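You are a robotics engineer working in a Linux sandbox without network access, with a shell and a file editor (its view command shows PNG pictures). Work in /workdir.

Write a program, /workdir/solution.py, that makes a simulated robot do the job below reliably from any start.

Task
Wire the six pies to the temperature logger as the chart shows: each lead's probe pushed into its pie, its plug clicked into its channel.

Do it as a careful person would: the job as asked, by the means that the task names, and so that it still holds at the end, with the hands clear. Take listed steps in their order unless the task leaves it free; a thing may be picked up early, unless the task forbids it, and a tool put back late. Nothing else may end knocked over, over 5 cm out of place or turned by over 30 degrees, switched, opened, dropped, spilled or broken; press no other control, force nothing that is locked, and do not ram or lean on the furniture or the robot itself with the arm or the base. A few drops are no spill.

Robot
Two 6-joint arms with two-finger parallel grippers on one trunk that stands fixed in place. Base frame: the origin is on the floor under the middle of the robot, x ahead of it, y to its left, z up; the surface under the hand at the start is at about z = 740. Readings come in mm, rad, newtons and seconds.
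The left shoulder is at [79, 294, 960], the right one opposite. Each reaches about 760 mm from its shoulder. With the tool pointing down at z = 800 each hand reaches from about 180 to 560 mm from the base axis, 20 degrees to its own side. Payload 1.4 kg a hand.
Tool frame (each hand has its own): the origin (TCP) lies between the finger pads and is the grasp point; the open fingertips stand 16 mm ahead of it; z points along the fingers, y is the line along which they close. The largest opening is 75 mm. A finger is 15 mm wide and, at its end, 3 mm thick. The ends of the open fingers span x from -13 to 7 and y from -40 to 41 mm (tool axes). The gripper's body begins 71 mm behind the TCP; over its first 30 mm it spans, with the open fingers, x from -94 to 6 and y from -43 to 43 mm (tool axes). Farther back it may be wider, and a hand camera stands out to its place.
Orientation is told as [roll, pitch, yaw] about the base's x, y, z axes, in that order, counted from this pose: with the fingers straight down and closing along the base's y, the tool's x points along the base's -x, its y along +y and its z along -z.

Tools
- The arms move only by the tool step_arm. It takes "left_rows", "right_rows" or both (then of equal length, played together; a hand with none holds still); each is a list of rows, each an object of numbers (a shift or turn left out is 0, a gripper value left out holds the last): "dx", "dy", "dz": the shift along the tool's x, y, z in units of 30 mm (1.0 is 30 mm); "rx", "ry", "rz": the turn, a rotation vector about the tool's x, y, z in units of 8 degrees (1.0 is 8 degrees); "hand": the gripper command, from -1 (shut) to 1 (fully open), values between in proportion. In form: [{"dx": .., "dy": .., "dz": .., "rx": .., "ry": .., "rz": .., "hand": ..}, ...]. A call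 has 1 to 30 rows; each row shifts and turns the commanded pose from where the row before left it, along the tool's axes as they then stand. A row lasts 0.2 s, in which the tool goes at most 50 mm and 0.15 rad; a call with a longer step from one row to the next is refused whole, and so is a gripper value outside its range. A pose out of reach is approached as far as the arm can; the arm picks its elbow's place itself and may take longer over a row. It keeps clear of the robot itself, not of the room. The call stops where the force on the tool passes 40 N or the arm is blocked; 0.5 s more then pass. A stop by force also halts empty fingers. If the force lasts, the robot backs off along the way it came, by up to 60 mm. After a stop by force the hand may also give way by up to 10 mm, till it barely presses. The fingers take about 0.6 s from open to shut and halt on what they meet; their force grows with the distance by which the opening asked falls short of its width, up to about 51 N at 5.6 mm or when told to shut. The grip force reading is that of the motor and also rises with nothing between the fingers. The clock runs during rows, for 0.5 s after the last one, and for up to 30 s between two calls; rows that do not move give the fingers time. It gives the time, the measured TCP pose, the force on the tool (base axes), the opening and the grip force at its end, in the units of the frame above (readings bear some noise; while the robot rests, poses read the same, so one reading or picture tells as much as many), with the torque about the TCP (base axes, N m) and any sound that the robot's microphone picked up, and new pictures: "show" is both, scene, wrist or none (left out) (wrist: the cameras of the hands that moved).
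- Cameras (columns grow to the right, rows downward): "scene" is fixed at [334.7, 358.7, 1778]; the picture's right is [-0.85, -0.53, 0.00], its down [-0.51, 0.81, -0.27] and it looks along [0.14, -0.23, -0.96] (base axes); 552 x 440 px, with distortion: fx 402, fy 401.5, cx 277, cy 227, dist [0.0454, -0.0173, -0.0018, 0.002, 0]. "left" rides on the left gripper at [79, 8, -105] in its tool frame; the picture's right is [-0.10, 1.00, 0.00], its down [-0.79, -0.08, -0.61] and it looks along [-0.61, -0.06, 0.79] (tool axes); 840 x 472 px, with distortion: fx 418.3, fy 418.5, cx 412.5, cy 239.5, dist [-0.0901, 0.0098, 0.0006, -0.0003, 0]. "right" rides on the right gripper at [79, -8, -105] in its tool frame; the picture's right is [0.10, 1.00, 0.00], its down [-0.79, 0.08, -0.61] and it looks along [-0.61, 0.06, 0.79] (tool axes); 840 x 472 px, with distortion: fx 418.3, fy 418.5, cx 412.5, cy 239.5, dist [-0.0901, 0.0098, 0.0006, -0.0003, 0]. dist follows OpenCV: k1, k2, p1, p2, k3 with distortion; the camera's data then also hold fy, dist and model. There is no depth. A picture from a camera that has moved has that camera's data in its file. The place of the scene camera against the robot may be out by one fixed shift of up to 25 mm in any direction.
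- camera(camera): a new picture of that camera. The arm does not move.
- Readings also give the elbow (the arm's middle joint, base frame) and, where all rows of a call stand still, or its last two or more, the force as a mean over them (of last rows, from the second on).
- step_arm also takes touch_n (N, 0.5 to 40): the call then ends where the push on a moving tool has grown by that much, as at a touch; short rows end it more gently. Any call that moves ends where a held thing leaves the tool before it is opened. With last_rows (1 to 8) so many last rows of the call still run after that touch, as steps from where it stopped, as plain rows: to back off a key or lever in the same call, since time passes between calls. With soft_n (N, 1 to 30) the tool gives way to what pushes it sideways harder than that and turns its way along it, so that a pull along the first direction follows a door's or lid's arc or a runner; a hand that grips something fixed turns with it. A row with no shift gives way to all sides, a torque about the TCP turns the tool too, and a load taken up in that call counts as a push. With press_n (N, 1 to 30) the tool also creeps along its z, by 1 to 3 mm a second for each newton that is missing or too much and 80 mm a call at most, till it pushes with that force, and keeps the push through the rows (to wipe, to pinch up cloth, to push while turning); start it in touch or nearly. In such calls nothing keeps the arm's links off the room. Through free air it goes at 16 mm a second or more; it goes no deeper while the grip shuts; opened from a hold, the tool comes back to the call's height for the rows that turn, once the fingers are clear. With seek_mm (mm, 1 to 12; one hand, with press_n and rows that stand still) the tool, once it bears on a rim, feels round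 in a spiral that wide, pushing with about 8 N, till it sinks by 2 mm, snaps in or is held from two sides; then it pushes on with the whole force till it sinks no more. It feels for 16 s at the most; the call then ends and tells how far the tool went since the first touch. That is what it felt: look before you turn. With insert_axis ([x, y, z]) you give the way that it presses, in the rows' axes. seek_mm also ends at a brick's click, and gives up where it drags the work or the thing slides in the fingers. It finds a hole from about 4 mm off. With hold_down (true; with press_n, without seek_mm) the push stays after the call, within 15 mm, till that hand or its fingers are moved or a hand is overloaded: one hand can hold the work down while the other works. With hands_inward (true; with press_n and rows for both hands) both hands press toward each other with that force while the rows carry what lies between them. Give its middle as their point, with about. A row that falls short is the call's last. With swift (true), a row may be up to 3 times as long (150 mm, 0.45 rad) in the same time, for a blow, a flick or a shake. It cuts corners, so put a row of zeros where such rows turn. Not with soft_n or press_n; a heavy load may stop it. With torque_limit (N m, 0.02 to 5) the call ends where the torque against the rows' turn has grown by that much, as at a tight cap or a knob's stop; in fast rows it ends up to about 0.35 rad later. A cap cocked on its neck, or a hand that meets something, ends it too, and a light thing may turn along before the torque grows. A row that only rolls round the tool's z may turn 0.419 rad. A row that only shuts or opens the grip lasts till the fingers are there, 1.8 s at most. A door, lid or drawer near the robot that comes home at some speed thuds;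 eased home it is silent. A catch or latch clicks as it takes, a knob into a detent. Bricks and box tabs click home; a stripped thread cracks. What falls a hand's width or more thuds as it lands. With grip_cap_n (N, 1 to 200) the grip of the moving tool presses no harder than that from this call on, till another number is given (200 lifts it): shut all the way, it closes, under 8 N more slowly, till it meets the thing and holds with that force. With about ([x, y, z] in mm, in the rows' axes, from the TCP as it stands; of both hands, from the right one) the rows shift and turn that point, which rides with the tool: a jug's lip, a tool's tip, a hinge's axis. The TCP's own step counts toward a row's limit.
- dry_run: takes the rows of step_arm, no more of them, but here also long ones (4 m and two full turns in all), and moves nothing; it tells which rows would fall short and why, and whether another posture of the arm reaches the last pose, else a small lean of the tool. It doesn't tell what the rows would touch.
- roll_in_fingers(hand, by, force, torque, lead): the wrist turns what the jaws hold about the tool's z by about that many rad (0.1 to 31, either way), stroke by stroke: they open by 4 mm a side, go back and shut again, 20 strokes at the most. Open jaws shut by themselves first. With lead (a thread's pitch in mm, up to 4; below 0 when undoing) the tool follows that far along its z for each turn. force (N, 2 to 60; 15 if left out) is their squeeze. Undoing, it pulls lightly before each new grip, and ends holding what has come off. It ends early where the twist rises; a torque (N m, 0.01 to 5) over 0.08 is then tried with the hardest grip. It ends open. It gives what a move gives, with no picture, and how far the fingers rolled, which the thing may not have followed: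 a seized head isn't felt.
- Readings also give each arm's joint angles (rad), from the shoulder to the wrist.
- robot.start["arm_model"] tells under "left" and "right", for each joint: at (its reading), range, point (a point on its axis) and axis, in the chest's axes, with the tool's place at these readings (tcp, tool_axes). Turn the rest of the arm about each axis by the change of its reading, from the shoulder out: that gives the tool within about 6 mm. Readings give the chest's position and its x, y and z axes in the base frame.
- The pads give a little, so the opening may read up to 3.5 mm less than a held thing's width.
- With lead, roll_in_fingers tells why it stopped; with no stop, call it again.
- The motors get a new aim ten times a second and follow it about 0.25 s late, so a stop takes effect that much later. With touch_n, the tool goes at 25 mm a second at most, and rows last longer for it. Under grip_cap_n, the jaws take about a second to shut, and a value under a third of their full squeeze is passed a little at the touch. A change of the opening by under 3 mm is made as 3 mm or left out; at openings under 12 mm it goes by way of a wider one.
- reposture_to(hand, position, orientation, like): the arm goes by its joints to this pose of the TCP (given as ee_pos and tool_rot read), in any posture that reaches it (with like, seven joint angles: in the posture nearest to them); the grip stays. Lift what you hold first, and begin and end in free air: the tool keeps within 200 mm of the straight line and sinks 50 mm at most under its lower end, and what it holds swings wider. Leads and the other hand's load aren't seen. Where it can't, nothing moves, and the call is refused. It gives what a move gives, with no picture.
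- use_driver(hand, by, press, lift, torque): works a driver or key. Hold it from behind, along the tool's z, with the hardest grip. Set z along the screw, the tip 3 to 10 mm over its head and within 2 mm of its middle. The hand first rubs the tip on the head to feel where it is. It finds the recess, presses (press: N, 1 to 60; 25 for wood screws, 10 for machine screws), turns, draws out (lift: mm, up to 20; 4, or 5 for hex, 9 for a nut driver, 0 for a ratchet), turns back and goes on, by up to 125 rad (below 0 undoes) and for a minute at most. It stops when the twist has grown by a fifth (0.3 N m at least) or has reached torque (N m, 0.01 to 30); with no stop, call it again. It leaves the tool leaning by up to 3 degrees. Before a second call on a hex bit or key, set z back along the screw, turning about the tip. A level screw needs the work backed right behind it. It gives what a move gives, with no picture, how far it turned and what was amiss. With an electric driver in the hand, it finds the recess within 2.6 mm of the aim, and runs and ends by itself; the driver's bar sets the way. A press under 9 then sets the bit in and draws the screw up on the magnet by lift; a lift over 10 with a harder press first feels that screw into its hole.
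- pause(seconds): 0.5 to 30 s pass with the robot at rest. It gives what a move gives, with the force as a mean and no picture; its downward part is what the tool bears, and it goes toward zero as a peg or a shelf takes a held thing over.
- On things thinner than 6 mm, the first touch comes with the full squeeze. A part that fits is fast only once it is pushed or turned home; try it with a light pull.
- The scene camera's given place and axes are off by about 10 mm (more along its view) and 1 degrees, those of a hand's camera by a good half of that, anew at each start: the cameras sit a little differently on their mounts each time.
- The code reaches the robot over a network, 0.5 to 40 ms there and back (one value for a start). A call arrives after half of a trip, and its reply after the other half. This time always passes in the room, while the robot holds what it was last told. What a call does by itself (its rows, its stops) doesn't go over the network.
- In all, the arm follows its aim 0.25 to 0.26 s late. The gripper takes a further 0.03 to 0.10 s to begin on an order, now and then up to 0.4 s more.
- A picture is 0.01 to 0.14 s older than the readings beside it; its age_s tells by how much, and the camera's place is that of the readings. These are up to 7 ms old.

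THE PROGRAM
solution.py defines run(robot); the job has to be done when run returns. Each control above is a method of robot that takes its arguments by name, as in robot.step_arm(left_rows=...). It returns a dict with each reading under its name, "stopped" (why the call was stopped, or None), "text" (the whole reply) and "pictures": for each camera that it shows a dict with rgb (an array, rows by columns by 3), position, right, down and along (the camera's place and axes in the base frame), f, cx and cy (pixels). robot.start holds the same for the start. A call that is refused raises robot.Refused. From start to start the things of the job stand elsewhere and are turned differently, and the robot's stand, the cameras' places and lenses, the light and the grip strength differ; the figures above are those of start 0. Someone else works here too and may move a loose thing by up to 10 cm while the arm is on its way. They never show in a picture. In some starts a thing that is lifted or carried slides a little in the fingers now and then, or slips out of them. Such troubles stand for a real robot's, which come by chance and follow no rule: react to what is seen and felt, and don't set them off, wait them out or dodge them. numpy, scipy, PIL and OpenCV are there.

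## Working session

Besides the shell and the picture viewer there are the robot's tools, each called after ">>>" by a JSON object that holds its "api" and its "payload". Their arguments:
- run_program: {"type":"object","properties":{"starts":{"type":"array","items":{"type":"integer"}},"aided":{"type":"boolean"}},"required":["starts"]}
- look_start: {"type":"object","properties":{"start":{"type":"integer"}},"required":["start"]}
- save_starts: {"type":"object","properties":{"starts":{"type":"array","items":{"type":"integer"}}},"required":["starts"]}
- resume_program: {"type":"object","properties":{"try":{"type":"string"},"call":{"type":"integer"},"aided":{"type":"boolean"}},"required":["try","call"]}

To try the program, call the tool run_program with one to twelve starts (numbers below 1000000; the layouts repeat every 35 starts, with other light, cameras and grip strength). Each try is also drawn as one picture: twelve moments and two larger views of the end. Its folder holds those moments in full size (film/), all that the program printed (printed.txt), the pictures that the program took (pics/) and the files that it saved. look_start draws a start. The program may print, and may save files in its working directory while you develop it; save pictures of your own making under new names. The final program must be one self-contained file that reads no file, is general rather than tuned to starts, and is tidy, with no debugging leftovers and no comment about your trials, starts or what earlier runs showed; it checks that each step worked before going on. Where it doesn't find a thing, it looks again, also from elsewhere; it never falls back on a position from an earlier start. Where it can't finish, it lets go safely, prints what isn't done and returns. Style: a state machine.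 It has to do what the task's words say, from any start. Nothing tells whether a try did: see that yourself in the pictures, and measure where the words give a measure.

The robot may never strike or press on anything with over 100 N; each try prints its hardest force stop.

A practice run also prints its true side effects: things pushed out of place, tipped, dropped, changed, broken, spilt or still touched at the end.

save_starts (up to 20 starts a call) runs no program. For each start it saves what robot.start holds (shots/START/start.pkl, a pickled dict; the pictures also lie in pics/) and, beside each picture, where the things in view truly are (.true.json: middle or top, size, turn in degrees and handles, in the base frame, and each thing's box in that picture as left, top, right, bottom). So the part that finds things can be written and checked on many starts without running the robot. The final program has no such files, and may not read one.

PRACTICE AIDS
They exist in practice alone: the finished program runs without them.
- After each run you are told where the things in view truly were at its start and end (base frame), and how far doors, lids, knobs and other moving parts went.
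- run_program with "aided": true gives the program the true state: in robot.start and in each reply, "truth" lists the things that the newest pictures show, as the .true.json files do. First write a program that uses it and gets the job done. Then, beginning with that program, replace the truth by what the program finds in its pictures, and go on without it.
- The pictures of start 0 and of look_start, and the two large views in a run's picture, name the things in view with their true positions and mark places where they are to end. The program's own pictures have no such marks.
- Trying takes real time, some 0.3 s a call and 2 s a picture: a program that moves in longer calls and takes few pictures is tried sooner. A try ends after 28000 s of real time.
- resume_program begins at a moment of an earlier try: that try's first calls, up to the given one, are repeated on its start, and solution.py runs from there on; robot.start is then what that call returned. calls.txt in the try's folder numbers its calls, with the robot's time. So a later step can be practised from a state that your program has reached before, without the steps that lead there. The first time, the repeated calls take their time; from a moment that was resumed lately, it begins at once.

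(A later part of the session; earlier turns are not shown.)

```bash
cd /workdir; cat dev/p3_ends.py dev/p4_survey.py
```

```text
# ---------------------------------------------------------------- the leads' ends in pictures

# Logarithms of red/green and blue/green, less those of the table's wood.
TINTS = {"wood": (0, 0), "crust": (.3, -.35), "grey": (-.17, .36), "red": (.85, .3), "green": (-.9, -.13),
         "blue": (-.6, 1.0), "purple": (.4, 1.35)}
BODY_RADIUS = 5.9
BODY_LENGTH = {"plug": 27.6, "probe": 33.6}
GRIP_TO_FRONT = {kind: length - 3.2 for kind, length in BODY_LENGTH.items()}
PIN_LENGTH = {"plug": 14.0, "probe": 32.0}
PIN_RADIUS = {"plug": 1.75, "probe": 1.5}
AXIS_Z = TABLE_Z + BODY_RADIUS           # height of the axis of an end that lies on the table


def wood_colour(rgb):
    pixels = rgb[::4, ::4].reshape(-1, 3) + 1.0
    red, blue = np.log(pixels[:, [0, 2]] / pixels[:, [1]]).T
    wood = (red > .05) & (red < .5) & (blue < -.3) & (blue > -.8) & (pixels[:, 1] > 45)
    return np.median(pixels[wood], 0) if wood.sum() > 500 else None


def against_wood(image, wood):
    """Logarithms of a picture's colours less those of the wood nearby, so that shade drops out."""
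    ratio = np.log((image + 3) / np.float32(wood + 3))
    small = ratio[::4, ::4]
    weight = np.float32((norm(small[..., [0, 2]] - small[..., [1]]) < .17) & (small[..., 1] > -1.5))[..., None]
    sums = cv2.GaussianBlur(np.dstack([small * weight, weight]), (0, 0), 3.5)
    return ratio - cv2.resize(sums[..., :3] / (sums[..., 3:] + .01), image.shape[1::-1])


def ramp(x):
    return np.clip(x + .5, 0, 1)


def hand_parts(width):
    """Corners of the convex parts of a gripper in its tool frame: both fingers and the body."""
    finger = np.array([[6, 0, 16], [6, 3.5, 16], [-4, 0, 16], [-4, 3.5, 16], [6, 0, -75], [6, 31, -55],
                       [6, 31, -75], [-80, 0, -58], [-70, 34, -50], [-60, 34, -75]]) + [0, width / 2, 0]
    return [finger, finger * [1, -1, 1], box_corners((-94, -60, -100), (0, 60, -57))]


def in_tool_frame(view):
    """The view with its camera's pose given in the frame of the hand that carries it."""
    view = copy.copy(view)
    view.pos, view.R = view.mount
    return view


def own_hand(view):
    """The parts of the hand that carries the camera, in the frame in which the view's pose is given."""
    p, R = view.mount
    return [view.pos + (part - p) @ R @ view.R.T for part in hand_parts(view.width)]


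class End:
    """A probe or plug: the middle of its body's front face, and the direction in which its pin points."""

    def __init__(self, kind, front, axis):
        self.kind, self.front, self.axis = kind, front, axis

    def along(self, distance):
        return self.front + np.multiply.outer(distance, self.axis)

    @property
    def tip(self):
        return self.along(PIN_LENGTH[self.kind])

    @property
    def middle(self):
        return self.along(-BODY_LENGTH[self.kind] / 2)

    @property
    def grip(self):
        return self.along(-GRIP_TO_FRONT[self.kind])

    def carried(self, p, R):
        """This end, given in the frame (p, R), in the base frame."""
        return End(self.kind, p + turn(R, self.front), turn(R, self.axis))

    def strip(self, view, along, across):
        """Points beside the axis, as a camera sees it."""
        points = self.along(along)
        return points + np.asarray(across)[..., None] * unit(np.cross(points - view.pos, self.axis))


def outline_of(kind):
    """Rows of: along, across, radius by which it bulges along, outward along and across, weight."""
    length, pin, r = BODY_LENGTH[kind], PIN_LENGTH[kind], BODY_RADIUS
    half = [(s, r, 0, 0, 1, 1) for s in np.linspace(2.5 - length, -2, 9)]
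    half += [(0, t, np.sqrt((r - .3) ** 2 - t * t), 1, .2, 1.5) for t in (2.8, 3.5, 4.2)]
    half += [(-length, t, -np.sqrt((r - .3) ** 2 - t * t), -1, .2, 2.5) for t in (4.3, 4.8)]
    half += [(-length - s, 3.7 - .105 * s, 0, 0, 1, 1) for s in (4.5, 6.5, 8.5)]
    half += [(s, PIN_RADIUS[kind], 0, 0, 1, .7) for s in np.linspace(5, pin - 5, 5)] + [(pin - .3, .3, 0, 1, 0, .5)]
    return np.vstack([half, np.array(half) * [1, -1, 1, 1, -1, 1]])


OUTLINES = {kind: outline_of(kind) for kind in BODY_LENGTH}


class Sight:
    """A view in which ends of one colour are sought, leaving out what lies behind the given convex parts.

    An end is sought among those that place(x) gives for stacks of parameters x, scaled to about a mm.
    Of its outline, only what lies less than `back` behind the front face is used."""

    def __init__(self, view, colour, hidden=(), back=50.0):
        self.view, self.back = view, back
        self.image = cv2.GaussianBlur(view.rgb.astype(np.float32), (0, 0), .7)
        self.logs = np.log(self.image + 15) @ np.float32(2 * np.eye(3) - 1 / 3)     # tints count double
        ratio = against_wood(self.image, view.wood)
        tint, brightness = ratio[..., [0, 2]] - ratio[..., [1]], ratio.mean(-1)
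        distance = {name: norm(tint - np.float32(centre)) for name, centre in TINTS.items()}

        def share(*names):
            nearest = lambda inside: np.min([d for name, d in distance.items() if (name in names) == inside], 0)
            return ramp((nearest(False) - nearest(True)) / .3)

        self.neutral = share("grey", "wood")
        if colour == "white":
            self.own = share("grey") * ramp((brightness - .1) / .2)
        elif colour == "black":
            sheen = 2.6 * np.clip(tint[..., 1] - tint[..., 0], 0, .52) ** 2
            self.own = self.neutral * ramp((sheen - .72 - brightness) / .2)
        else:
            self.own = share(colour)
        self.bare = share("wood", "crust") * ramp((brightness + .65) / .25) * ramp((.4 - brightness) / .2)
        self.ratio = ratio  # dev
        self.shown = 1 - np.float32(silhouette(view, hidden))
        self.layers = np.dstack([self.logs, self.own])

    def table(self, kind):
        return OUTLINES[kind][OUTLINES[kind][:, 0] > -self.back]

    def outline(self, end):
        """Points of the outline of a stack of ends, their outward directions, and their weights where in view."""
        along, across, bulge, out_along, out_across, weight = self.table(end.kind).T[..., None]
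        axis = end.axis[:, None]
        points = end.front[:, None] + along * axis
        sideways = np.cross(unit(points - self.view.pos), axis)
        sine = np.clip(norm(sideways), .35, 1)[..., None]
        points = points + (bulge * np.sqrt(1 - sine ** 2) * axis + across * sideways) / sine
        shown, seen = self.view.sample(points, self.shown)
        return points, (out_along * axis + out_across * sideways) / sine, weight[:, 0] * shown * seen

    def quality(self, end):
        """How well the picture shows the outlines of a stack of ends, from 0 to 1, and the share of them in view."""
        points, outward, weight = self.outline(end)
        table = self.table(end.kind)
        inner, outer = (self.view.sample(points + sign * outward, self.layers)[0] for sign in (-1, 1))
        body, side = table[:, 0] < 0, np.int32(table[:, 1] > 0)
        votes = weight[:, None] * (body & (side == [[0], [1]])) + 1e-6
        paint = (votes @ inner / votes.sum(-1, keepdims=True))[:, side]
        unlike = lambda a, b: 1 - 1 / (1 + np.sum((a - b)[..., :3] ** 2, -1) / .12)
        edge = unlike(inner, outer)
        painted = np.maximum(unlike(outer, paint) - unlike(inner, paint), inner[..., 3] - outer[..., 3])
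        value = np.where(table[:, 0] <= 0, (edge + painted) * (.3 + .2 * inner[..., 3]), edge)
        seen = weight.sum(1) / table[:, 5].sum()
        return np.sum(value * weight, 1) / table[:, 5].sum() / (.7 * seen + .3), seen

    def search(self, place, spans):
        """The best parameters on a grid of unit steps, and their quality."""
        trials = np.array(list(itertools.product(*[np.arange(-n, n + 1.0) for n in spans])))
        scores = self.quality(place(trials))[0] - .03 * np.sum((trials / np.maximum(spans, 1)) ** 2, 1)
        return trials[scores.argmax()], scores.max()

    def refine(self, place, x, spread):
        """The end near place(x) whose outline lies on the picture's edges; spread is how far from 0 x may be."""
        for reach in (1.4, 1.0, .8):
            points, outward, weight = (part[0] for part in self.outline(place(x[None])))
            steps = np.linspace(-reach, reach, 15)
            profile = self.view.sample(points[:, None] + steps[:, None] * outward[:, None], self.image)[0]
            slope = norm(np.gradient(profile, steps, axis=1)) ** 4 + 1e-3
            edges = self.view.project(points + (slope @ steps / slope.sum(1))[:, None] * outward)
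            normals = self.view.project(points + outward) - self.view.project(points)
            normals *= (np.sqrt(weight) * np.minimum(slope.max(1) ** .25 / 30, 1) / .15 / norm(normals) ** 2)[:, None]
            for _ in range(3):
                trials = x + .01 * np.eye(len(x) + 1, len(x), -1)
                r = np.sum((self.view.project(self.outline(place(trials))[0]) - edges) * normals, -1)
                J, trust = (r[1:] - r[0]) / .01, 1 / (1 + r[0] ** 2 / 4)
                prior = 1 / np.square(spread)
                x = x - np.linalg.solve(J * trust @ J.T + np.diag(prior), J * trust @ r[0] + prior * x)
        stack = place(x[None])
        end = End(stack.kind, stack.front[0], stack.axis[0])
        end.quality, end.seen = (value[0] for value in self.quality(stack))
        return end

    def band(self, end, layer, first, last, across):
        """A layer's values in rows across the axis, from first to last along it; rows out of view are left out."""
        points = end.strip(self.view, np.arange(first, last)[:, None], [across])
        shown, seen = self.view.sample(points, self.shown)
        seen = (seen & (shown > .5)).all(1)
        return self.view.sample(points, layer)[0][seen if seen.mean() > .5 else seen & False]

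    def needle(self, end, first, last):
        """How clearly a thin colourless line runs along the axis ahead of the body, from 0 to 1; NaN if hidden."""
        across = [-3.6, -1.2, -.6, 0, .6, 1.2, 3.6]
        band, neutral = (self.band(end, layer, first, last, across) for layer in (self.logs, self.neutral))
        band = band[neutral.min(1) > .5]
        contrast = norm(band[:, 1:-1, None] - band[:, None, [0, -1]]).min(2).max(1)
        return ramp((np.median(contrast) - .26) / .24) if len(band) > 2 else np.nan

    def pointing(self, end):
        """Above 0 if what is ahead of the body differs more from it in colour than what is behind it."""
        length = BODY_LENGTH[end.kind]
        bands = [self.band(end, self.logs, first, first + 7, [-1, 0, 1]) for first in (5, -length / 2 - 3, -length - 11)]
        if min(map(len, bands)) == 0:
            return np.nan
        ahead, body, behind = (np.median(band.max(1), 0) for band in bands)
        return np.tanh(norm(ahead - body) - norm(behind - body))


def level_end(kind, middle, yaw):
    """Placing of an end that lies level: along, across, and turned in steps of 4 degrees."""
    def place(x):
        axis = about_z(yaw + 4 * x[:, 2])[..., 0]
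        return End(kind, middle + x[:, :2] @ about_z(yaw).T[:2] + axis * BODY_LENGTH[kind] / 2, axis)
    return place


def likely_bodies(sight, middle, half, z):
    """Middles and directions of the blobs in a patch that have the size of an end's body."""
    grid = plane_grid(middle[0] - half[0], middle[0] + half[0], middle[1] - half[1], middle[1] + half[1], z, 1.5)
    own, seen = sight.view.sample(grid, sight.own * sight.shown)
    offsets = 1.5 * np.stack(np.mgrid[-13:14, -13:14], -1)
    yaws, responses = np.arange(0, 180, 12), []
    for yaw in yaws:
        along, across = np.moveaxis(offsets @ about_z(yaw)[:2, :2], -1, 0)
        strips = [(np.abs(along) < 17) & (np.abs(across - at) < width) for at, width in ((0, 5), (-10, 2), (10, 2))]
        inner, *sides = (cv2.filter2D(own * seen, -1, strip / strip.sum()) for strip in strips)
        responses.append(inner - .45 * np.sum(sides, 0))
    best = np.max(responses, 0)
    for _ in range(6):
        peak = np.unravel_index(best.argmax(), best.shape)
        if best[peak] < .4:
            return
        yaw = yaws[np.argmax([response[peak] for response in responses])]
        yield grid[peak], yaw
        best[np.all(np.abs((grid - grid[peak]) @ about_z(yaw)) < [34, 9, 1], -1)] = 0


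def end_at(sight, kinds, middle, yaw):
    """The end that best explains a blob, with its score and whether its kind and direction are sure; or None."""
    fits = []
    for kind, flip in itertools.product(kinds, (0, 180)):
        place = level_end(kind, middle, yaw + flip)
        end = sight.refine(place, sight.search(place, (9, 3, 3))[0], np.full(3, 9.0))
        signs = np.array([sight.needle(end, 5, 11), sight.pointing(end), sight.needle(end, 17, 30) - .5])
        end.score = end.quality + np.nan_to_num(signs) @ [.1, .25, .3 if kind == "probe" else -.3]
        end.in_view = np.isfinite(signs[1:]).all()
        fits.append(end)
    end, second = sorted(fits, key=lambda end: -end.score)[:2]
    across = sight.band(end, sight.own, 3 - BODY_LENGTH[end.kind], -2, [-10, -4, -2, 0, 2, 4, 10])
    across = across.mean(0) if len(across) else np.zeros(7)
    end.filled = np.sort(across[1:6])[2] - .35 * across[[0, 6]].sum()
    end.lead = end.score - second.score
    end.sure = end.in_view and second.in_view and end.seen > .7 and end.lead > .08 and end.quality > .45
    return end if end.score > .5 and end.quality > .33 and end.filled > .5 else None


def lying_ends(sight, kinds, middle, half, z=AXIS_Z):
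    """The ends that lie level in a patch, the clearest first."""
    ends = filter(None, (end_at(sight, kinds, *blob) for blob in likely_bodies(sight, middle, half, z)))
    ends = sorted(ends, key=lambda end: -end.score)
    return [end for k, end in enumerate(ends) if all(norm(end.middle - other.middle) > 11 for other in ends[:k])]


def near_held(held):
    """Placing near a held end, in the tool frame: along it, across it, toward a finger, swung and skewed."""
    sideways = np.array([0.0, 1, 0])
    across = unit(np.cross(sideways, held.axis))

    def place(x):
        axis = unit(about_y(2 * x[:, 3]) @ held.axis + .04 * x[:, 4:] * sideways)
        return End(held.kind, held.grip + x[:, :3] @ [held.axis, across, sideways] + GRIP_TO_FRONT[held.kind] * axis, axis)
    return place


# ---------------------------------------------------------------- survey

def home_pose(arm):
    return np.array([270.0, arm.side * 350, 950]), leaning(0, 0)


def go_home(rig, *arms, **options):
    rig.drive({arm: arm.path([home_pose(arm)]) for arm in arms or rig.arms}, **options)


def nearest_in_reach(arm, p, R, toward):
    """The first pose with some room to the joints' limits on the way from (p, R) to another pose."""
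    share = np.linspace(0, 1, 11)[:, None]
    ps, Rs = p + share * (toward[0] - p), R @ rot(share * rotvec(R.T @ toward[1]))
    good = arm.room(ps, Rs) > .04
    k = np.argmax(good) if good.any() else -1
    return ps[k], Rs[k]


def viewpoint(arm, target, distance, yaw, tilt, ahead=0.0):
    """A pose near the one whose camera sees target from this far, some degrees above its fingertips."""
    R = leaning(yaw, tilt)
    camera = arm.mount[0]
    sight = about_y(ahead) @ unit(FINGERTIP * [1, 0, 1] - camera)
    p = target - R @ (camera + distance * sight)
    radial = heading(target - arm.base)
    easy = arm.base * [1, 1, 0] + about_z(radial) @ [340, 0, min(p[2], 930)]
    return nearest_in_reach(arm, p, R, (easy, leaning(radial, max(tilt, 15))))


def measure_hands(rig):
    """Find where each camera sits by its fingertips, seen against the table at several openings."""
    for shift, opening in ((0, 75), (25, 45), (50, 75), (-25, 45), (75, 60), (-50, 75), (100, 45)):
        arms = [arm for arm in rig.arms if len(arm.fingertips) < 6]
        if not arms:
            return
        poses = {arm: (home_pose(arm)[0] + [abs(shift) + 30, arm.side * shift, -30], leaning(0, 0)) for arm in arms}
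        rig.drive({arm: arm.path([pose]) for arm, pose in poses.items()}, opening)
        for arm in arms:
            arm.measure_fingertips(arm.look())
    if min(len(arm.fingertips) for arm in rig.arms) < 3:
        raise Trouble("the fingertips are not seen")


def holes_from_here(arm, kind, middle, half, adjust=lambda view: None):
    """Places of the holes seen with the fingers open and shut, which hide different parts of the picture."""
    z = PIE_Z if kind == "pie" else SOCKET_Z
    found = []
    for opening in (0, FULL_OPENING) if arm.width < 30 else (FULL_OPENING, 0):
        if abs(arm.width - opening) > 5:
            arm.stay(opening=opening)
        view = arm.look()
        adjust(view)
        pixels = find_holes(view, kind, middle, half)
        for point in view.on_plane(pixels, z) if len(pixels) else []:
            if all(norm(point - other) > 4 for other in found):
                found.append(point)
        yield np.reshape(found, (-1, 3))


def pattern_pose(model, found, middle, reach, tolerance):
    """(x, y, yaw) of a pattern of six holes if all of them are among those found."""
    pairs = match_pattern(model + np.r_[middle[:2], 0], found, reach, .45, tolerance)
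    if len(pairs) < 6:
        return None
    points = found[[pairs[k] for k in range(6)]]
    centre = points.mean(0)
    factor = np.vdot(model @ [1, 1j, 0], (points - centre) @ [1, 1j, 0]) / np.sum(model ** 2)
    return np.r_[centre[:2], np.degrees(np.angle(factor))] if abs(abs(factor) - 1) < .17 else None


def find_tin(rig):
    for x, y in ((340, 30), (270, 30), (410, 30), (340, 120), (340, -60), (420, 120), (260, -60)):
        arm = rig.left if y > 0 else rig.right
        if abs(rig.other(arm).pose[0][1]) < 280:
            go_home(rig, rig.other(arm))
        arm.move(viewpoint(arm, np.array([x, y, PIE_Z]), 320, 0, 0, ahead=3))
        for found in holes_from_here(arm, "pie", (350, 30), (220, 300)):
            rig.tin = pattern_pose(PIE_GRID, found, (350, 30), 300, 10)
            if rig.tin is not None:
                return arm
    raise Trouble("the tin is not found")


def find_logger(rig, arm):
    rig.logger = rig.tin + [150, 0, 0]
    guess = np.r_[rig.logger[:2], PIE_Z]

    def adjust(view):
        pixels = find_holes(view, "pie", rig.tin, (130, 160))
        if len(pixels) >= 4:
            pairs = match_pattern(rig.holes[:6], view.on_plane(pixels, PIE_Z), 38, .15, 7)
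            if len(pairs) >= 4:
                rig.fit_view(view, rig.holes[list(pairs)], pixels[list(pairs.values())])

    for dy, yaw, distance, ahead in ((0, -10, 290, -5), (30, -25, 270, 0), (-30, 0, 260, 4), (0, -35, 240, 6)):
        arm.move(viewpoint(arm, guess + [0, dy, 0], distance, arm.side * yaw, 0, ahead))
        for found in holes_from_here(arm, "socket", guess, (100, 200), adjust):
            pose = pattern_pose(SOCKET_ROW, found, guess, 130, 3.5)
            if pose is not None:
                rig.logger = pose
                return
    raise Trouble("the logger is not found")


def calibrate_arm(rig, arm):
    """Look at tin and logger from postures like those of the work."""
    tin, logger = np.r_[rig.tin[:2], PIE_Z], np.r_[rig.logger[:2], SOCKET_Z]
    between = (2 * tin + logger) / 3
    radial = heading(between - arm.base)
    s = arm.side
    looks = [(between, 300, -s * 10, 0, 3), (between, 270, radial, 10, 5), (tin, 270, -s * 5, -12, 6),
             (tin, 260, radial - s * 40, 5, 8), (between + [0, s * 130, 0], 290, s * 10, 0, 0),
             (between, 270, -s * 85, 15, 8), (between, 280, radial - s * 25, 45, 16), (tin, 230, radial, 35, 10),
             (logger, 220, radial + s * 10, 35, 5), (between, 290, s * 15, 30, 12)]
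    for number, look in enumerate(looks):
        arm.move(viewpoint(arm, *look), opening=0)
        view = arm.look()
        if len(rig.identify_holes(view, *((60, .18) if len(arm.sightings) < 2 else (25, .1)))) >= 4:
            arm.sightings.append(view)
            rig.calibrate()
    if len(arm.sightings) < 5:
        raise Trouble("the %s camera does not see enough of the holes" % arm.name)


class Top:
    """The top of the tin or of the logger, with the look by which it is found again if it is moved."""

    STEP = 1.5
    #           kind, first hole, pattern, height, outline, how far a hole may be from where it is expected
    SHAPES = {"tin": ("pie", 0, PIE_GRID, PIE_Z, (-96, 81, -128, 128), 11.0),
              "logger": ("socket", 6, SOCKET_ROW, SOCKET_Z, (-34, 62, -127, 127), 4.5)}

    def __init__(self, rig, name, views):
        self.rig, self.name = rig, name
        self.kind, self.first, self.pattern, self.z, self.outline, self.tolerance = self.SHAPES[name]
        detail, weight = np.moveaxis([self.patch(view, self.detail(view), self.pose, 0) for view in views], 1, 0)
        self.look = np.float32(detail.sum(0) / (weight.sum(0) + .5))

    @property
    def pose(self):
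        return getattr(self.rig, self.name)

    def detail(self, view):
        """The picture's brightness or, for the tin, warmth; and where the hand leaves it in view."""
        red, green, blue = cv2.split(np.log(view.rgb + np.float32(15)))
        return np.dstack([green if self.name == "logger" else red - blue, 1 - silhouette(view, own_hand(view))])

    def patch(self, view, detail, pose, margin):
        """The contrasts on the top as it would be at a pose, and their weights."""
        x0, x1, y0, y1 = self.outline + margin * np.array([-1, 1, -1, 1])
        values, seen = view.sample(placed(plane_grid(x0, x1, y0, y1, 0, self.STEP), pose, self.z), detail)
        level, weight = values[..., 0], values[..., 1] * seen
        blur = lambda sigma: cv2.GaussianBlur(level * weight, (0, 0), sigma) / (cv2.GaussianBlur(weight, (0, 0), sigma) + 1e-3)
        return np.tanh(3 * (blur(1) - blur(7 if self.name == "logger" else 22))) * weight, weight

    def match(self, view, reach=114):
        """The pose at which the view shows the top best, and by how much that beats its present pose."""
        detail, turns, scores = self.detail(view), np.arange(-24, 25, 3), []
        overlap = lambda a, b: cv2.matchTemplate(a, b, cv2.TM_CCORR)
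        for degrees in turns:
            new, weight = self.patch(view, detail, self.pose + [0, 0, degrees], reach)
            energy = overlap(new ** 2, np.ones_like(self.look)) * (overlap(weight, self.look ** 2) + .3 * np.sum(self.look ** 2))
            scores.append(overlap(new, self.look) / np.sqrt(np.maximum(energy, 1)))
        scores, middle = np.array(scores), int(reach / self.STEP)
        k, i, j = np.unravel_index(scores.argmax(), scores.shape)
        pose = self.pose + [0, 0, turns[k]]
        pose[:2] = placed(np.array([i - middle, j - middle, 0]) * self.STEP, pose, 0)[:2]
        here = scores[len(turns) // 2, middle - 1:middle + 2, middle - 1:middle + 2].max()
        H.log("match", self.name, pose - self.pose, f"{scores.max():.2f} here {here:.2f}")  # dev
        return pose, scores.max(), scores.max() - here

    def holes_seen(self, view, pose):
        """{index in the pattern: place} of the free holes that the view shows near where they are at a pose."""
        pixels = find_holes(view, self.kind, pose, (100, 130))
        if not len(pixels):
            return {}
        free = [k for k in range(6) if self.first + k not in self.rig.standing]
        offsets = view.on_plane(pixels, self.z) - placed(self.pattern, pose, self.z)[free, None]
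        nearest = {k: row[norm(row).argmin()] for k, row in zip(free, offsets) if norm(row).min() < self.tolerance}
        return {k: placed(self.pattern[k], pose, self.z) + offset for k, offset in nearest.items()}

    def fitted(self, pose, seen):
        """The pose, corrected by holes that were seen."""
        indices, places = list(seen), np.reshape(list(seen.values()), (-1, 3))
        misfit = lambda x: np.r_[(placed(self.pattern[indices], pose + x, self.z) - places).ravel() / .5, x / [6, 6, 1.5]]
        return pose + least_squares(misfit, np.zeros(3), loss="soft_l1").x

    def track(self, view):
        """Take note if the view shows that the top has been moved; whether it shows the top at all."""
        pose, seen = self.pose, self.holes_seen(view, self.pose)
        if len(seen) < (2 if self.name == "logger" else 4):
            found, score, gain = self.match(view)
            if score > .42 and gain > .12:
                pose, seen = found, self.holes_seen(view, found)
            elif not seen and score - gain < .3:
                return False
        pose = self.fitted(pose, seen)
        if norm(placed(self.pattern, pose, 0) - placed(self.pattern, self.pose, 0)).max() > 3:
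            H.log("MOVED", self.name, pose - self.pose, list(seen))  # dev
            setattr(self.rig, self.name, pose)
        return True

    def sight(self, view, index):
        """Where a hole is by this view's reckoning, even if only its neighbours show; None if they do not."""
        seen, k = self.holes_seen(view, self.pose), index - self.first
        H.log("holes", index, {self.first + j: (place - self.rig.holes[self.first + j])[:2].round(1).tolist() for j, place in seen.items()})  # dev
        if not seen:
            return None
        place = placed(self.pattern[k], self.fitted(self.pose, seen), self.z)
        return seen[k] if k in seen and norm(seen[k] - place) < 2 else place


def look_over(rig):
    """Look at tin and logger from above, to find them again if they have been moved."""
    arm = rig.left if rig.tin[1] > 0 else rig.right
    for top in rig.tops:
        arm.move(viewpoint(arm, np.r_[top.pose[:2], top.z], 320, -10 * arm.side, 0, ahead=8), opening=0)
        top.track(arm.look())
    go_home(rig, arm)


def survey(rig):
    go_home(rig)
    measure_hands(rig)
    first = find_tin(rig)
    find_logger(rig, first)
    for arm in (first, rig.other(first)):
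        calibrate_arm(rig, arm)
        go_home(rig, arm)
    views = rig.left.sightings + rig.right.sightings
    rig.tops = Top(rig, "tin", views), Top(rig, "logger", views)
    for arm in rig.arms:
        arm.sightings = []
```

```bash
cd /workdir; sed -n 205,311p dev/p1_geom.py; sed -n 1,26p dev/p2_arm.py
```

```text
        gain = 1 + r2 * (k1 + r2 * (k2 + r2 * k3))
        return np.stack([x * gain + 2 * p1 * x * y + p2 * (r2 + 2 * x * x),
                         y * gain + p1 * (r2 + 2 * y * y) + 2 * p2 * x * y], -1) * self.focal + self.centre

    def project(self, points):
        return self.pixels((np.asarray(points, float) - self.pos) @ self.R)

    def inside(self, uv, border=1):
        size = np.array(self.rgb.shape[1::-1])
        return np.all((uv >= border) & (uv <= size - 1 - border), -1)

    def rays(self, uv):
        K = np.array([[self.focal[0], 0, self.centre[0]], [0, self.focal[1], self.centre[1]], [0, 0, 1]])
        xy = cv2.undistortPoints(np.array(uv, float).reshape(-1, 1, 2), K, self.dist).reshape(-1, 2)
        return unit(np.c_[xy, np.ones(len(xy))] @ self.R.T).reshape(np.shape(uv)[:-1] + (3,))

    def on_plane(self, uv, z):
        rays = self.rays(uv)
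        return self.pos + rays * ((z - self.pos[2]) / rays[..., 2])[..., None]

    def sample(self, points, image=None):
        """The picture's values at a 2-D array of points, and which of them are in view."""
        uv = self.project(points).astype(np.float32)
        image = self.rgb if image is None else image
        return cv2.remap(image, uv[..., 0], uv[..., 1], cv2.INTER_LINEAR), self.inside(uv)


def silhouette(view, parts):
    """Where a picture shows convex parts, given by their corners."""
    mask = np.zeros(view.rgb.shape[:2], np.uint8)
    for corners in parts:
        if np.min((corners - view.pos) @ view.R[:, 2]) > 5:
            cv2.fillConvexPoly(mask, cv2.convexHull(np.int32(np.round(view.project(corners)))), 1)
    return mask


def box_corners(low, high):
    return np.array(list(itertools.product(*zip(low, high))), float)


def ring_kernel(inner, outer):
    n = int(outer) + 1
    radius = np.hypot(*np.mgrid[-n:n + 1, -n:n + 1])
    return ((radius >= inner) & (radius <= outer)).astype(np.uint8)


def find_holes(view, kind, middle, half):
    """Pixels of the round holes of pies (grey on crust) or sockets (dark on white) in a patch."""
    step = .7
    z = PIE_Z if kind == "pie" else SOCKET_Z
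    grid = plane_grid(middle[0] - half[0], middle[0] + half[0], middle[1] - half[1], middle[1] + half[1], z, step)
    image, seen = view.sample(grid)
    red, green, blue = cv2.split(cv2.GaussianBlur(image.astype(np.float32) + 3, (0, 0), .6 / step))
    warmth = (red - blue) / (red + blue)
    if kind == "pie":
        level, fits, kernel = red - blue, seen & (warmth > .2), ring_kernel(4.8 / step, 8 / step)
    else:
        level, fits, kernel = green, seen & (warmth < .22) & (green > 45), ring_kernel(5.3 / step, 6.3 / step)
    around = cv2.erode(level * fits, kernel)
    score = (around - level) / np.maximum(cv2.dilate(level, kernel), 5) * (around > 8)
    n = int(4.5 / step)
    offsets = np.stack(np.mgrid[-n:n + 1, -n:n + 1], -1)
    holes = []
    for i, j in np.argwhere((score == cv2.dilate(score, np.ones((11, 11)))) & (score > .2)):
        if n <= i < score.shape[0] - n and n <= j < score.shape[1] - n:
            depth = (around[i, j] - level[i - n:i + n + 1, j - n:j + n + 1]) / (around[i, j] - level[i, j])
            weight = np.clip(depth - .25, 0, .5) * (norm(offsets) <= n)
            if 2 * step * np.sqrt(np.sum(weight > .25) / np.pi) > 2.9:
                holes.append(grid[i, j] + np.r_[step * np.tensordot(weight, offsets) / weight.sum(), 0])
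    return view.project(np.reshape(holes, (-1, 3)))


def match_pattern(model, found, reach, warp, tolerance):
    """Pairs {model index: found index} under the best shift (up to reach) and turn or scale (up to warp)."""
    model, found = model[:, 0] + 1j * model[:, 1], found[:, 0] + 1j * found[:, 1]
    best, pairs = 0, {}
    for i, j in itertools.combinations(range(len(model)), 2):
        factor = (found[:, None] - found[None]) / (model[i] - model[j])
        for a, b in np.argwhere(np.abs(factor - 1) < warp):
            moved = (model - model[i]) * factor[a, b] + found[a]
            shift = abs(moved.mean() - model.mean())
            gaps = np.abs(moved[:, None] - found[None])
            near = gaps.min(1) < tolerance
            score = near.sum() - gaps.min(1)[near].sum() / tolerance / 3 - .4 * shift / reach
            if shift < reach and score > best:
                best, pairs = score, {k: gaps[k].argmin() for k in np.flatnonzero(near)}
    return pairs


def find_fingertip(rgb, guess):
    """Pixel of the tip of a dark finger that points up the picture near guess, or None."""
    x0, y0 = int(guess[0]) - 50, int(guess[1]) - 55
    patch = cv2.GaussianBlur(rgb[y0:y0 + 135, x0:x0 + 100, 0].astype(np.float32), (0, 0), .7)
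    patch = cv2.resize(patch, None, fx=4, fy=4, interpolation=cv2.INTER_CUBIC)
    dark, light = np.percentile(patch[-120:], 12), np.median(patch[:240])
    mask = cv2.morphologyEx((patch < .55 * dark + .45 * light).astype(np.uint8), cv2.MORPH_OPEN, np.ones((7, 7)))
    count, labels, stats, _ = cv2.connectedComponentsWithStats(mask)
    rooted = [i for i in range(1, count) if stats[i, 1] + stats[i, 3] == mask.shape[0]]
    if not rooted or light < 1.8 * dark:
        return None
    mask = labels == max(rooted, key=lambda i: stats[i, 4])
    width = mask.sum(1) / 4
    top = np.argmax(width >= 3)
    if top < 8 or top + 100 >= len(width) or not (8 < width[top + 40] < 21 and 14 < width[top + 100] < 40):
        return None
    column = np.nonzero(mask[top + 8:top + 20])[1].mean()
    return np.array([x0, y0]) + (np.array([column, top]) + .5) / 4 - .5


# ---------------------------------------------------------------- the arms

STIFFNESS = np.array([80.0, 80, 80, 12, 10, 10])                 # of the joints, N m/rad
STICKING = np.radians([.22, .33, .18, .25, .2, .25])              # how far each joint trails its aim


class Trouble(Exception):
    """A step did not work."""


def room_from_frame(p, R):
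    """How far a hand stays from the robot's own frame, with 200 mm counted like a radian of a joint's room."""
    camera = p + R @ [79, 0, -105]
    rail = np.minimum(*((p + R @ [0, y, -110])[..., 0] for y in (-100, 100)))
    shoulder = np.clip(240 - np.abs(np.abs(camera[..., 1]) - 300), 90, 160)
    return np.minimum(camera[..., 0] - shoulder, rail - 108) / 200


class Arm:
    """One arm. Poses (p, R) are true ones; read and commanded poses are in the motors' terms."""

    def __init__(self, rig, name):
        start = rig.robot.start
        self.rig, self.name = rig, name
```

```bash
cd /workdir; cat dev/p5_pick.py dev/p6_pivot.py
```

```text
# ---------------------------------------------------------------- finding and picking up an end

GRIP = np.array([-.4, 0, 16 - BODY_RADIUS])      # where the axis of a held end passes between the pads
LIGHT_GRIP, FULL_GRIP = 3, 200
RELEASE_OPENING = 22


def holding(arm):
    return 8.5 < arm.width < 13.5


def hand_points(width):
    """Points all over a gripper and its camera, in the tool frame."""
    parts = hand_parts(width) + [box_corners((58, -25, -130), (100, 25, -90))]
    share = np.linspace(0, .5, 4)[:, None, None, None]
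    points = np.vstack([(share * part[:, None] + (1 - share) * part[None]).reshape(-1, 3) for part in parts])
    return points[np.unique(np.round(points / 4), axis=0, return_index=True)[1]]


def hand_clearance(rig, p, R, opening):
    return rig.clearance(p[..., None, :] + hand_points(opening) @ inverse(R)).min(-1)


def ends_in_view(rig, arm, colour, kinds, middle, half):
    furniture = [placed(box_corners(low, high), pose, 0) for pose, low, high in rig.boxes()[:3]]
    view = arm.look()
    ends = lying_ends(Sight(view, colour, furniture + own_hand(view)), kinds, middle, half)
    H.log("ends", colour, *[f"| {e.kind} {e.middle} {heading(-e.axis):.0f} q{e.quality:.2f} s{e.score:.2f} l{e.lead:.2f} f{e.filled:.2f} {e.sure}" for e in ends])  # dev
    H.draw(view, ends, "ends", sc=1)  # dev
    return ends


def seek(rig, arm, colour, kinds, hint):
    """Look the table over, beginning at hint, for an end of the first of the kinds that still lie on it."""
    places = [np.array([x, rig.tin[1] + arm.side * y, AXIS_Z]) for x, y in
              ((370, 220), (380, 340), (490, 270), (270, 280), (470, 420), (300, 420), (250, 180), (540, 180))]
    places.sort(key=lambda place: norm(place - hint) + 1e3 * (norm(place - hint) < 60))
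    for place in [hint] + places:
        arm.move(viewpoint(arm, place, 330, 0, 0, ahead=3), opening=FULL_OPENING)
        ends = ends_in_view(rig, arm, colour, kinds, place, (200, 250))
        for end in sorted(ends, key=lambda end: end.kind != kinds[0])[:2]:
            if end.kind == kinds[0] or not end.sure:
                arm.move(viewpoint(arm, end.middle, 270, np.clip(heading(-end.axis), -60, 60), 0, ahead=9))
                for close in ends_in_view(rig, arm, colour, kinds, end.middle, (75, 75)):
                    if close.kind == kinds[0] and close.sure:
                        return close
    raise Trouble("the %s %s is not found" % (colour, kinds[0]))


def grasp_pose(end, tilt, roll, height=0.0, aside=0.0):
    R = rot(np.multiply.outer(np.radians(roll), end.axis)) @ leaning(heading(-end.axis), tilt)
    return end.grip + R @ ([0, aside, -height] - GRIP), R


def plan_grasp(rig, arm, end):
    """Tilt and roll with which the hand reaches a lying end clear of tin and logger; None if there are none."""
    tilt, roll = np.array(list(itertools.product((0, 8, 16, 24, -10), (0, 7, -7, 14, -14, 20, -20))), float).T
    p, R = grasp_pose(end, tilt, roll)
    room = np.minimum(arm.room(p, R), arm.room(*grasp_pose(end, tilt, roll, 50)))
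    gap = hand_clearance(rig, p, R, 22)
    cost = np.abs(roll) + .4 * np.abs(tilt) + 5 * np.maximum(0, 5 - gap) + 200 * np.maximum(0, .1 - room) + 1e3 * (room < .02)
    best = cost.argmin()
    H.log("grasp plan", tilt[best], roll[best], f"gap {gap[best]:.0f} room {room[best]:.2f}")  # dev
    return (tilt[best], roll[best]) if cost[best] < 100 else None


def refit(view, colour, end, spans):
    """A lying end as a new picture shows it, and that picture's Sight."""
    sight, place = Sight(view, colour, own_hand(view)), level_end(end.kind, end.middle, heading(end.axis))
    found = sight.refine(place, sight.search(place, spans)[0], np.full(3, 9.0))
    H.log("refit", found.middle - end.middle, f"{heading(-found.axis):.1f} q{found.quality:.2f} seen{found.seen:.2f}")  # dev
    H.draw(view, [found], "refit", 100)  # dev
    if found.quality < .25:
        raise Trouble("the %s %s has moved" % (colour, end.kind))
    return found, sight


def bare_beside(sight, end):
    """How far the table is bare on either side of the place where a lying end is gripped."""
    across, reaches = np.arange(7.5, 19), []
    for sign in (-1, 1):
        points = end.grip + np.arange(-5, 8)[:, None, None] * end.axis + sign * across[:, None] * np.cross(end.axis, UP)
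        clutter = sight.view.sample(points - 3 * UP, (1 - sight.bare) * sight.shown)[0].mean(0)
        reaches.append(across[np.argmax(np.r_[clutter[:-1] > .3, True])])
    return np.array(reaches)


def in_hand(view, colour, held, spans, spread):
    """The held end, in the tool frame, as its hand's camera shows it."""
    view = in_tool_frame(view)
    sight, place = Sight(view, colour, own_hand(view)), near_held(held)
    found = sight.refine(place, sight.search(place, spans)[0], np.array(spread))
    H.log("in hand", found.grip, found.axis * 100, f"q{found.quality:.2f} seen{found.seen:.2f} w{view.width} needle {sight.needle(found, 17, 30):.2f}")  # dev
    H.draw(view, [found], "hand", 100)  # dev
    if not holding(view) or found.quality < .2:
        raise Trouble("the %s %s is not in the fingers" % (colour, held.kind))
    return found


def lower_to_table(arm, p, R, depths):
    """Go down along the fingers past a pose until they bear on the table; its height by the arm's reckoning."""
    for depth in depths:
        arm.nudge(p + depth * R[:, 2], R, free=depth < 0)
        if depth > 0 and arm.pose[0][2] - p[2] + depth > 2 and arm.force[2] > 1.5:
            break
    p, R = arm.pose
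    return p[2] + np.min(np.vstack(hand_parts(arm.width)[:2]) @ R[2])


def approach(rig, arm, colour, end):
    """Bring the hand over a lying end; the end, the hand's lean, and how far the table is bare beside it."""
    lean = plan_grasp(rig, arm, end)
    if lean is None:
        raise Trouble("the %s %s lies where the hand cannot take it" % (colour, end.kind))
    p, R = grasp_pose(end, *lean, 50)
    arm.move((np.r_[p[:2], max(p[2], arm.pose[0][2] - 25)], R), (p + 14 * end.axis, R), opening=34)
    end, sight = refit(arm.look(), colour, end, (8, 8, 2))
    return end, lean, bare_beside(sight, end)


def pick(arm, colour, end, lean, bare):
    """Take a lying end by the rear of its body; the end in the tool frame."""
    gaps = np.clip(bare - 5, 4.5, 11)
    gaps = np.maximum(gaps, np.minimum(bare - 5, 20 - gaps[::-1]))
    aside, slack = (gaps[1] - gaps[0]) / 2, np.clip(gaps.min() - 7, 1.5, 3)
    H.log("landing", bare, gaps)  # dev
    arm.move(grasp_pose(end, *lean, 14, aside), step=15, opening=max(gaps.sum(), 14))
    end = refit(arm.look(), colour, end, (3, 3, 1))[0]
    arm.nudge(*grasp_pose(end, *lean, 9, aside))
    depths = (-3, 3, 7, 11)
    for again in (True, True, False):
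        table = lower_to_table(arm, *grasp_pose(end, *lean, 0, aside), depths)
        view = arm.look()
        middle = view.on_plane(view.project(end.middle), table + BODY_RADIUS)
        end = refit(view, colour, End(end.kind, end.front + middle - end.middle, end.axis), (4, 4, 1))[0]
        p, R = arm.pose
        miss = (end.grip - p) @ R - GRIP + [0, aside, 0]
        H.log("at table", miss, f"table {table:.1f}")  # dev
        if not again or abs(miss[0]) < 1.5 and abs(miss[1]) < slack + 1:
            break
        arm.nudge(*grasp_pose(end, *lean, 2 + max(miss[2], 0), aside), free=False)
        depths = (3, 7)
    arm.stay(opening=0, grip_cap_n=FULL_GRIP)
    H.log("gripped", arm.width)  # dev
    if not holding(arm):
        raise Trouble("the fingers did not close on the %s %s alone" % (colour, end.kind))
    arm.move(grasp_pose(end, *lean, 20, aside), nearest_in_reach(arm, p + 90 * UP, R, home_pose(arm)), step=20)
    axis = unit(end.axis @ R * [1, 0, 1])
    held = End(end.kind, GRIP + GRIP_TO_FRONT[end.kind] * axis, axis)
    return in_hand(arm.look(), colour, held, (6, 0, 1, 0, 1), (9, .7, 2, .5, 2))


def set_down(arm, held, place):
    """Lay the held end on the table where another one lay, with its tip first."""
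    tilts = np.clip(swing_of(held) - np.arange(90, 10, -10), -15, 40)
    R = leaning(np.clip(heading(-place.axis), -70, 70), tilts)
    p = place.grip * [1, 1, 0] - R @ held.grip
    p[:, 2] = TABLE_Z + 6 - np.minimum(R @ held.tip, R @ [0, 0, 19])[:, 2]
    k = np.argmax(arm.room(p, R) > .04)
    above = nearest_in_reach(arm, p[k] + 110 * UP, R[k], home_pose(arm))
    arm.move(above, (p[k] + 25 * UP, R[k]))
    arm.nudge(p[k], R[k], free=False)
    arm.relax()
    arm.stay(2, opening=RELEASE_OPENING)
    arm.move((p[k] + 30 * UP, R[k]), above, step=25)


# ---------------------------------------------------------------- swinging an end in the fingers
#
# An end is picked up crosswise to the fingers, but it goes in upright. The other hand's
# fingertip swings it in a light grip; its swing is the angle from the fingers to its pin.

PUSHING_EDGE = np.array([6.0, 0, 5])     # the point of the shut fingers that bears on the pin
LEVER = 5.5                              # how far ahead of the body it bears
FACING = 50                              # the swing at which the pin lies flat on those fingers


def swing_of(held):
    return np.degrees(np.arctan2(held.axis[..., 0], held.axis[..., 2]))


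def swung(held, swing):
    axis = about_y(swing) @ UP
    return End(held.kind, held.grip + GRIP_TO_FRONT[held.kind] * axis, axis)


def pusher_pose(holder, meeting, held, swing, lead=(0, 0), back=0.0):
    """Pose of the other hand whose fingers hold the pin at a swing; lead is added along its push and the pin."""
    push, along = about_y(FACING) @ [-1, 0, 0], np.array([0.0, holder.side, 0])
    R = np.c_[push, np.cross(along, push), along]
    contact = swung(held, swing).front + about_y(swing) @ [PIN_RADIUS[held.kind] - lead[0], 0, LEVER + lead[1]]
    return meeting[0] + meeting[1] @ (contact - R @ (PUSHING_EDGE + [0, 0, back])), meeting[1] @ R


def plan_meeting(rig, holder, held, tether):
    """A pose of the holding hand, beside the tin, at which both arms have room and the lead stays slack."""
    pusher, s = rig.other(holder), holder.side
    options = np.array(list(itertools.product((-10, -50, 30), (190, 160, 130, 90), (35, 45, 25), (20, 10, 30))), float)
    dx, dy, yaw, tilt = options.T
    p = np.c_[rig.tin[0] + dx, rig.tin[1] + s * dy, np.full(len(dx), 935)]
    R = rot(np.radians(-20 * s) * about_z(-s * yaw)[..., 0]) @ leaning(-s * yaw, tilt)
    room = holder.room(p, R)
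    for swing, lead, back in ((120, 0, 80), (120, 0, 0), (25, 20, 0)):
        room = np.minimum(room, pusher.room(*pusher_pose(holder, (p, R), held, swing, (lead, 0), back)))
    cost = np.abs(options - options[0]) @ [3e-4, 4e-4, 6e-4, 6e-4] - np.minimum(room, .2)
    if tether is not None:
        cost += .003 * np.maximum(norm(p - tether) - 290, 0)
    best = cost.argmin()
    H.log("meeting", options[best], f"room {room[best]:.2f}")  # dev
    return p[best], R[best]


def watch(holder, colour, held, shift, least, most):
    """The held end as the other hand's camera sees it, within shift of its place and between two swings."""
    view = holder.rig.other(holder).look()
    p, R = holder.pose
    view.pos, view.R = (view.pos - p) @ R, R.T @ view.R
    sight, place = Sight(view, colour, back=13), near_held(swung(held, (least + most) / 2))
    x = 2 * sight.search(lambda x: place(2 * x), (shift // 2, shift // 2, 0, int(most - least) // 8 + 1, 0))[0]
    x = x + sight.search(lambda dx: place(x + dx), (2, 2, 0, 3, 0))[0]
    found = sight.refine(place, x, np.array([20, 20, .5, 50, .3]))
    H.log("watch", found.grip, f"swing {swing_of(found):.1f} q{found.quality:.2f} seen{found.seen:.2f} w{holder.width}")  # dev
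    H.draw(view, [found], "watch", 90, 1)  # dev
    if found.quality < .25 or not holding(holder):
        raise Trouble("the held %s %s is not seen from the side" % (colour, held.kind))
    return found


def loosen(arm):
    for _ in range(3):
        arm.stay(opening=0, grip_cap_n=LIGHT_GRIP)
        if arm.squeeze < 13:
            return
        arm.stay(2, opening=0, grip_cap_n=FULL_GRIP)
    raise Trouble("the grip does not loosen")


def meet(rig, holder, held, tether):
    """Bring the held end and the other hand's shut fingers near each other."""
    pusher = rig.other(holder)
    meeting = plan_meeting(rig, holder, held, tether)
    p, R = holder.pose
    raised = nearest_in_reach(holder, np.r_[p[:2], max(p[2], 890)], R, meeting)
    waiting = pusher_pose(holder, meeting, held, 120, back=130)
    rig.drive({holder: holder.path([raised, meeting]),
               pusher: pusher.path([nearest_in_reach(pusher, *waiting, pusher_pose(holder, meeting, held, 120))])}, 0)


def pivot(rig, holder, colour, held, wanted, most):
    """Swing the held end toward wanted, till it is under most; the end in the tool frame."""
    pusher, meeting = rig.other(holder), holder.pose
    swing = swing_of(held)
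    pose = lambda end, swing, lead=(0, 0), back=0: pusher_pose(holder, meeting, end, swing, lead, back)
    pusher.move(pose(held, swing + 30, back=50), pose(held, swing + 30), step=25)
    seen = first = watch(holder, colour, held, 12, swing - 8, swing + 8)
    lead = np.array([9.0, 0])
    for _ in range(3):
        loosen(holder)
        for _ in range(7):
            aim = max(wanted, swing - 35)
            pusher.nudge(*pose(first, aim, lead), free=False)
            seen = watch(holder, colour, seen, 6, aim - 20, swing + 4)
            swing = swing_of(seen)
            (p, R), (edge_p, edge_R) = holder.pose, pusher.pose
            lever = ((edge_p + edge_R @ PUSHING_EDGE - p) @ R - seen.front) @ seen.axis
            H.log(f"aim {aim:.0f} lead", lead, f"lever {lever:.1f} slid", seen.grip - first.grip, pusher.force, holder.squeeze)  # dev
            if swing < min(wanted + 4, most):
                break
            lead += np.clip([.8 * np.radians(swing - aim) * GRIP_TO_FRONT[held.kind], .8 * (LEVER - lever)], -7, 7)
        holder.stay(opening=0, grip_cap_n=FULL_GRIP)
        pusher.nudge(*pose(first, swing + 25), free=False)
        seen = watch(holder, colour, seen, 6, swing - 8, swing + 12)
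        swing = swing_of(seen)
        if swing < most + 1.5:
            break
    slid = (seen.grip - first.grip) * [1, 0, 1]
    return swung(End(held.kind, held.front + slid, held.axis), swing)


def part(rig, holder):
    """Take the other hand away from the held end and home."""
    pusher = rig.other(holder)
    p, R = pusher.pose
    pusher.move(nearest_in_reach(pusher, p - 70 * R[:, 2] + 15 * UP, R, home_pose(pusher)), home_pose(pusher))
```

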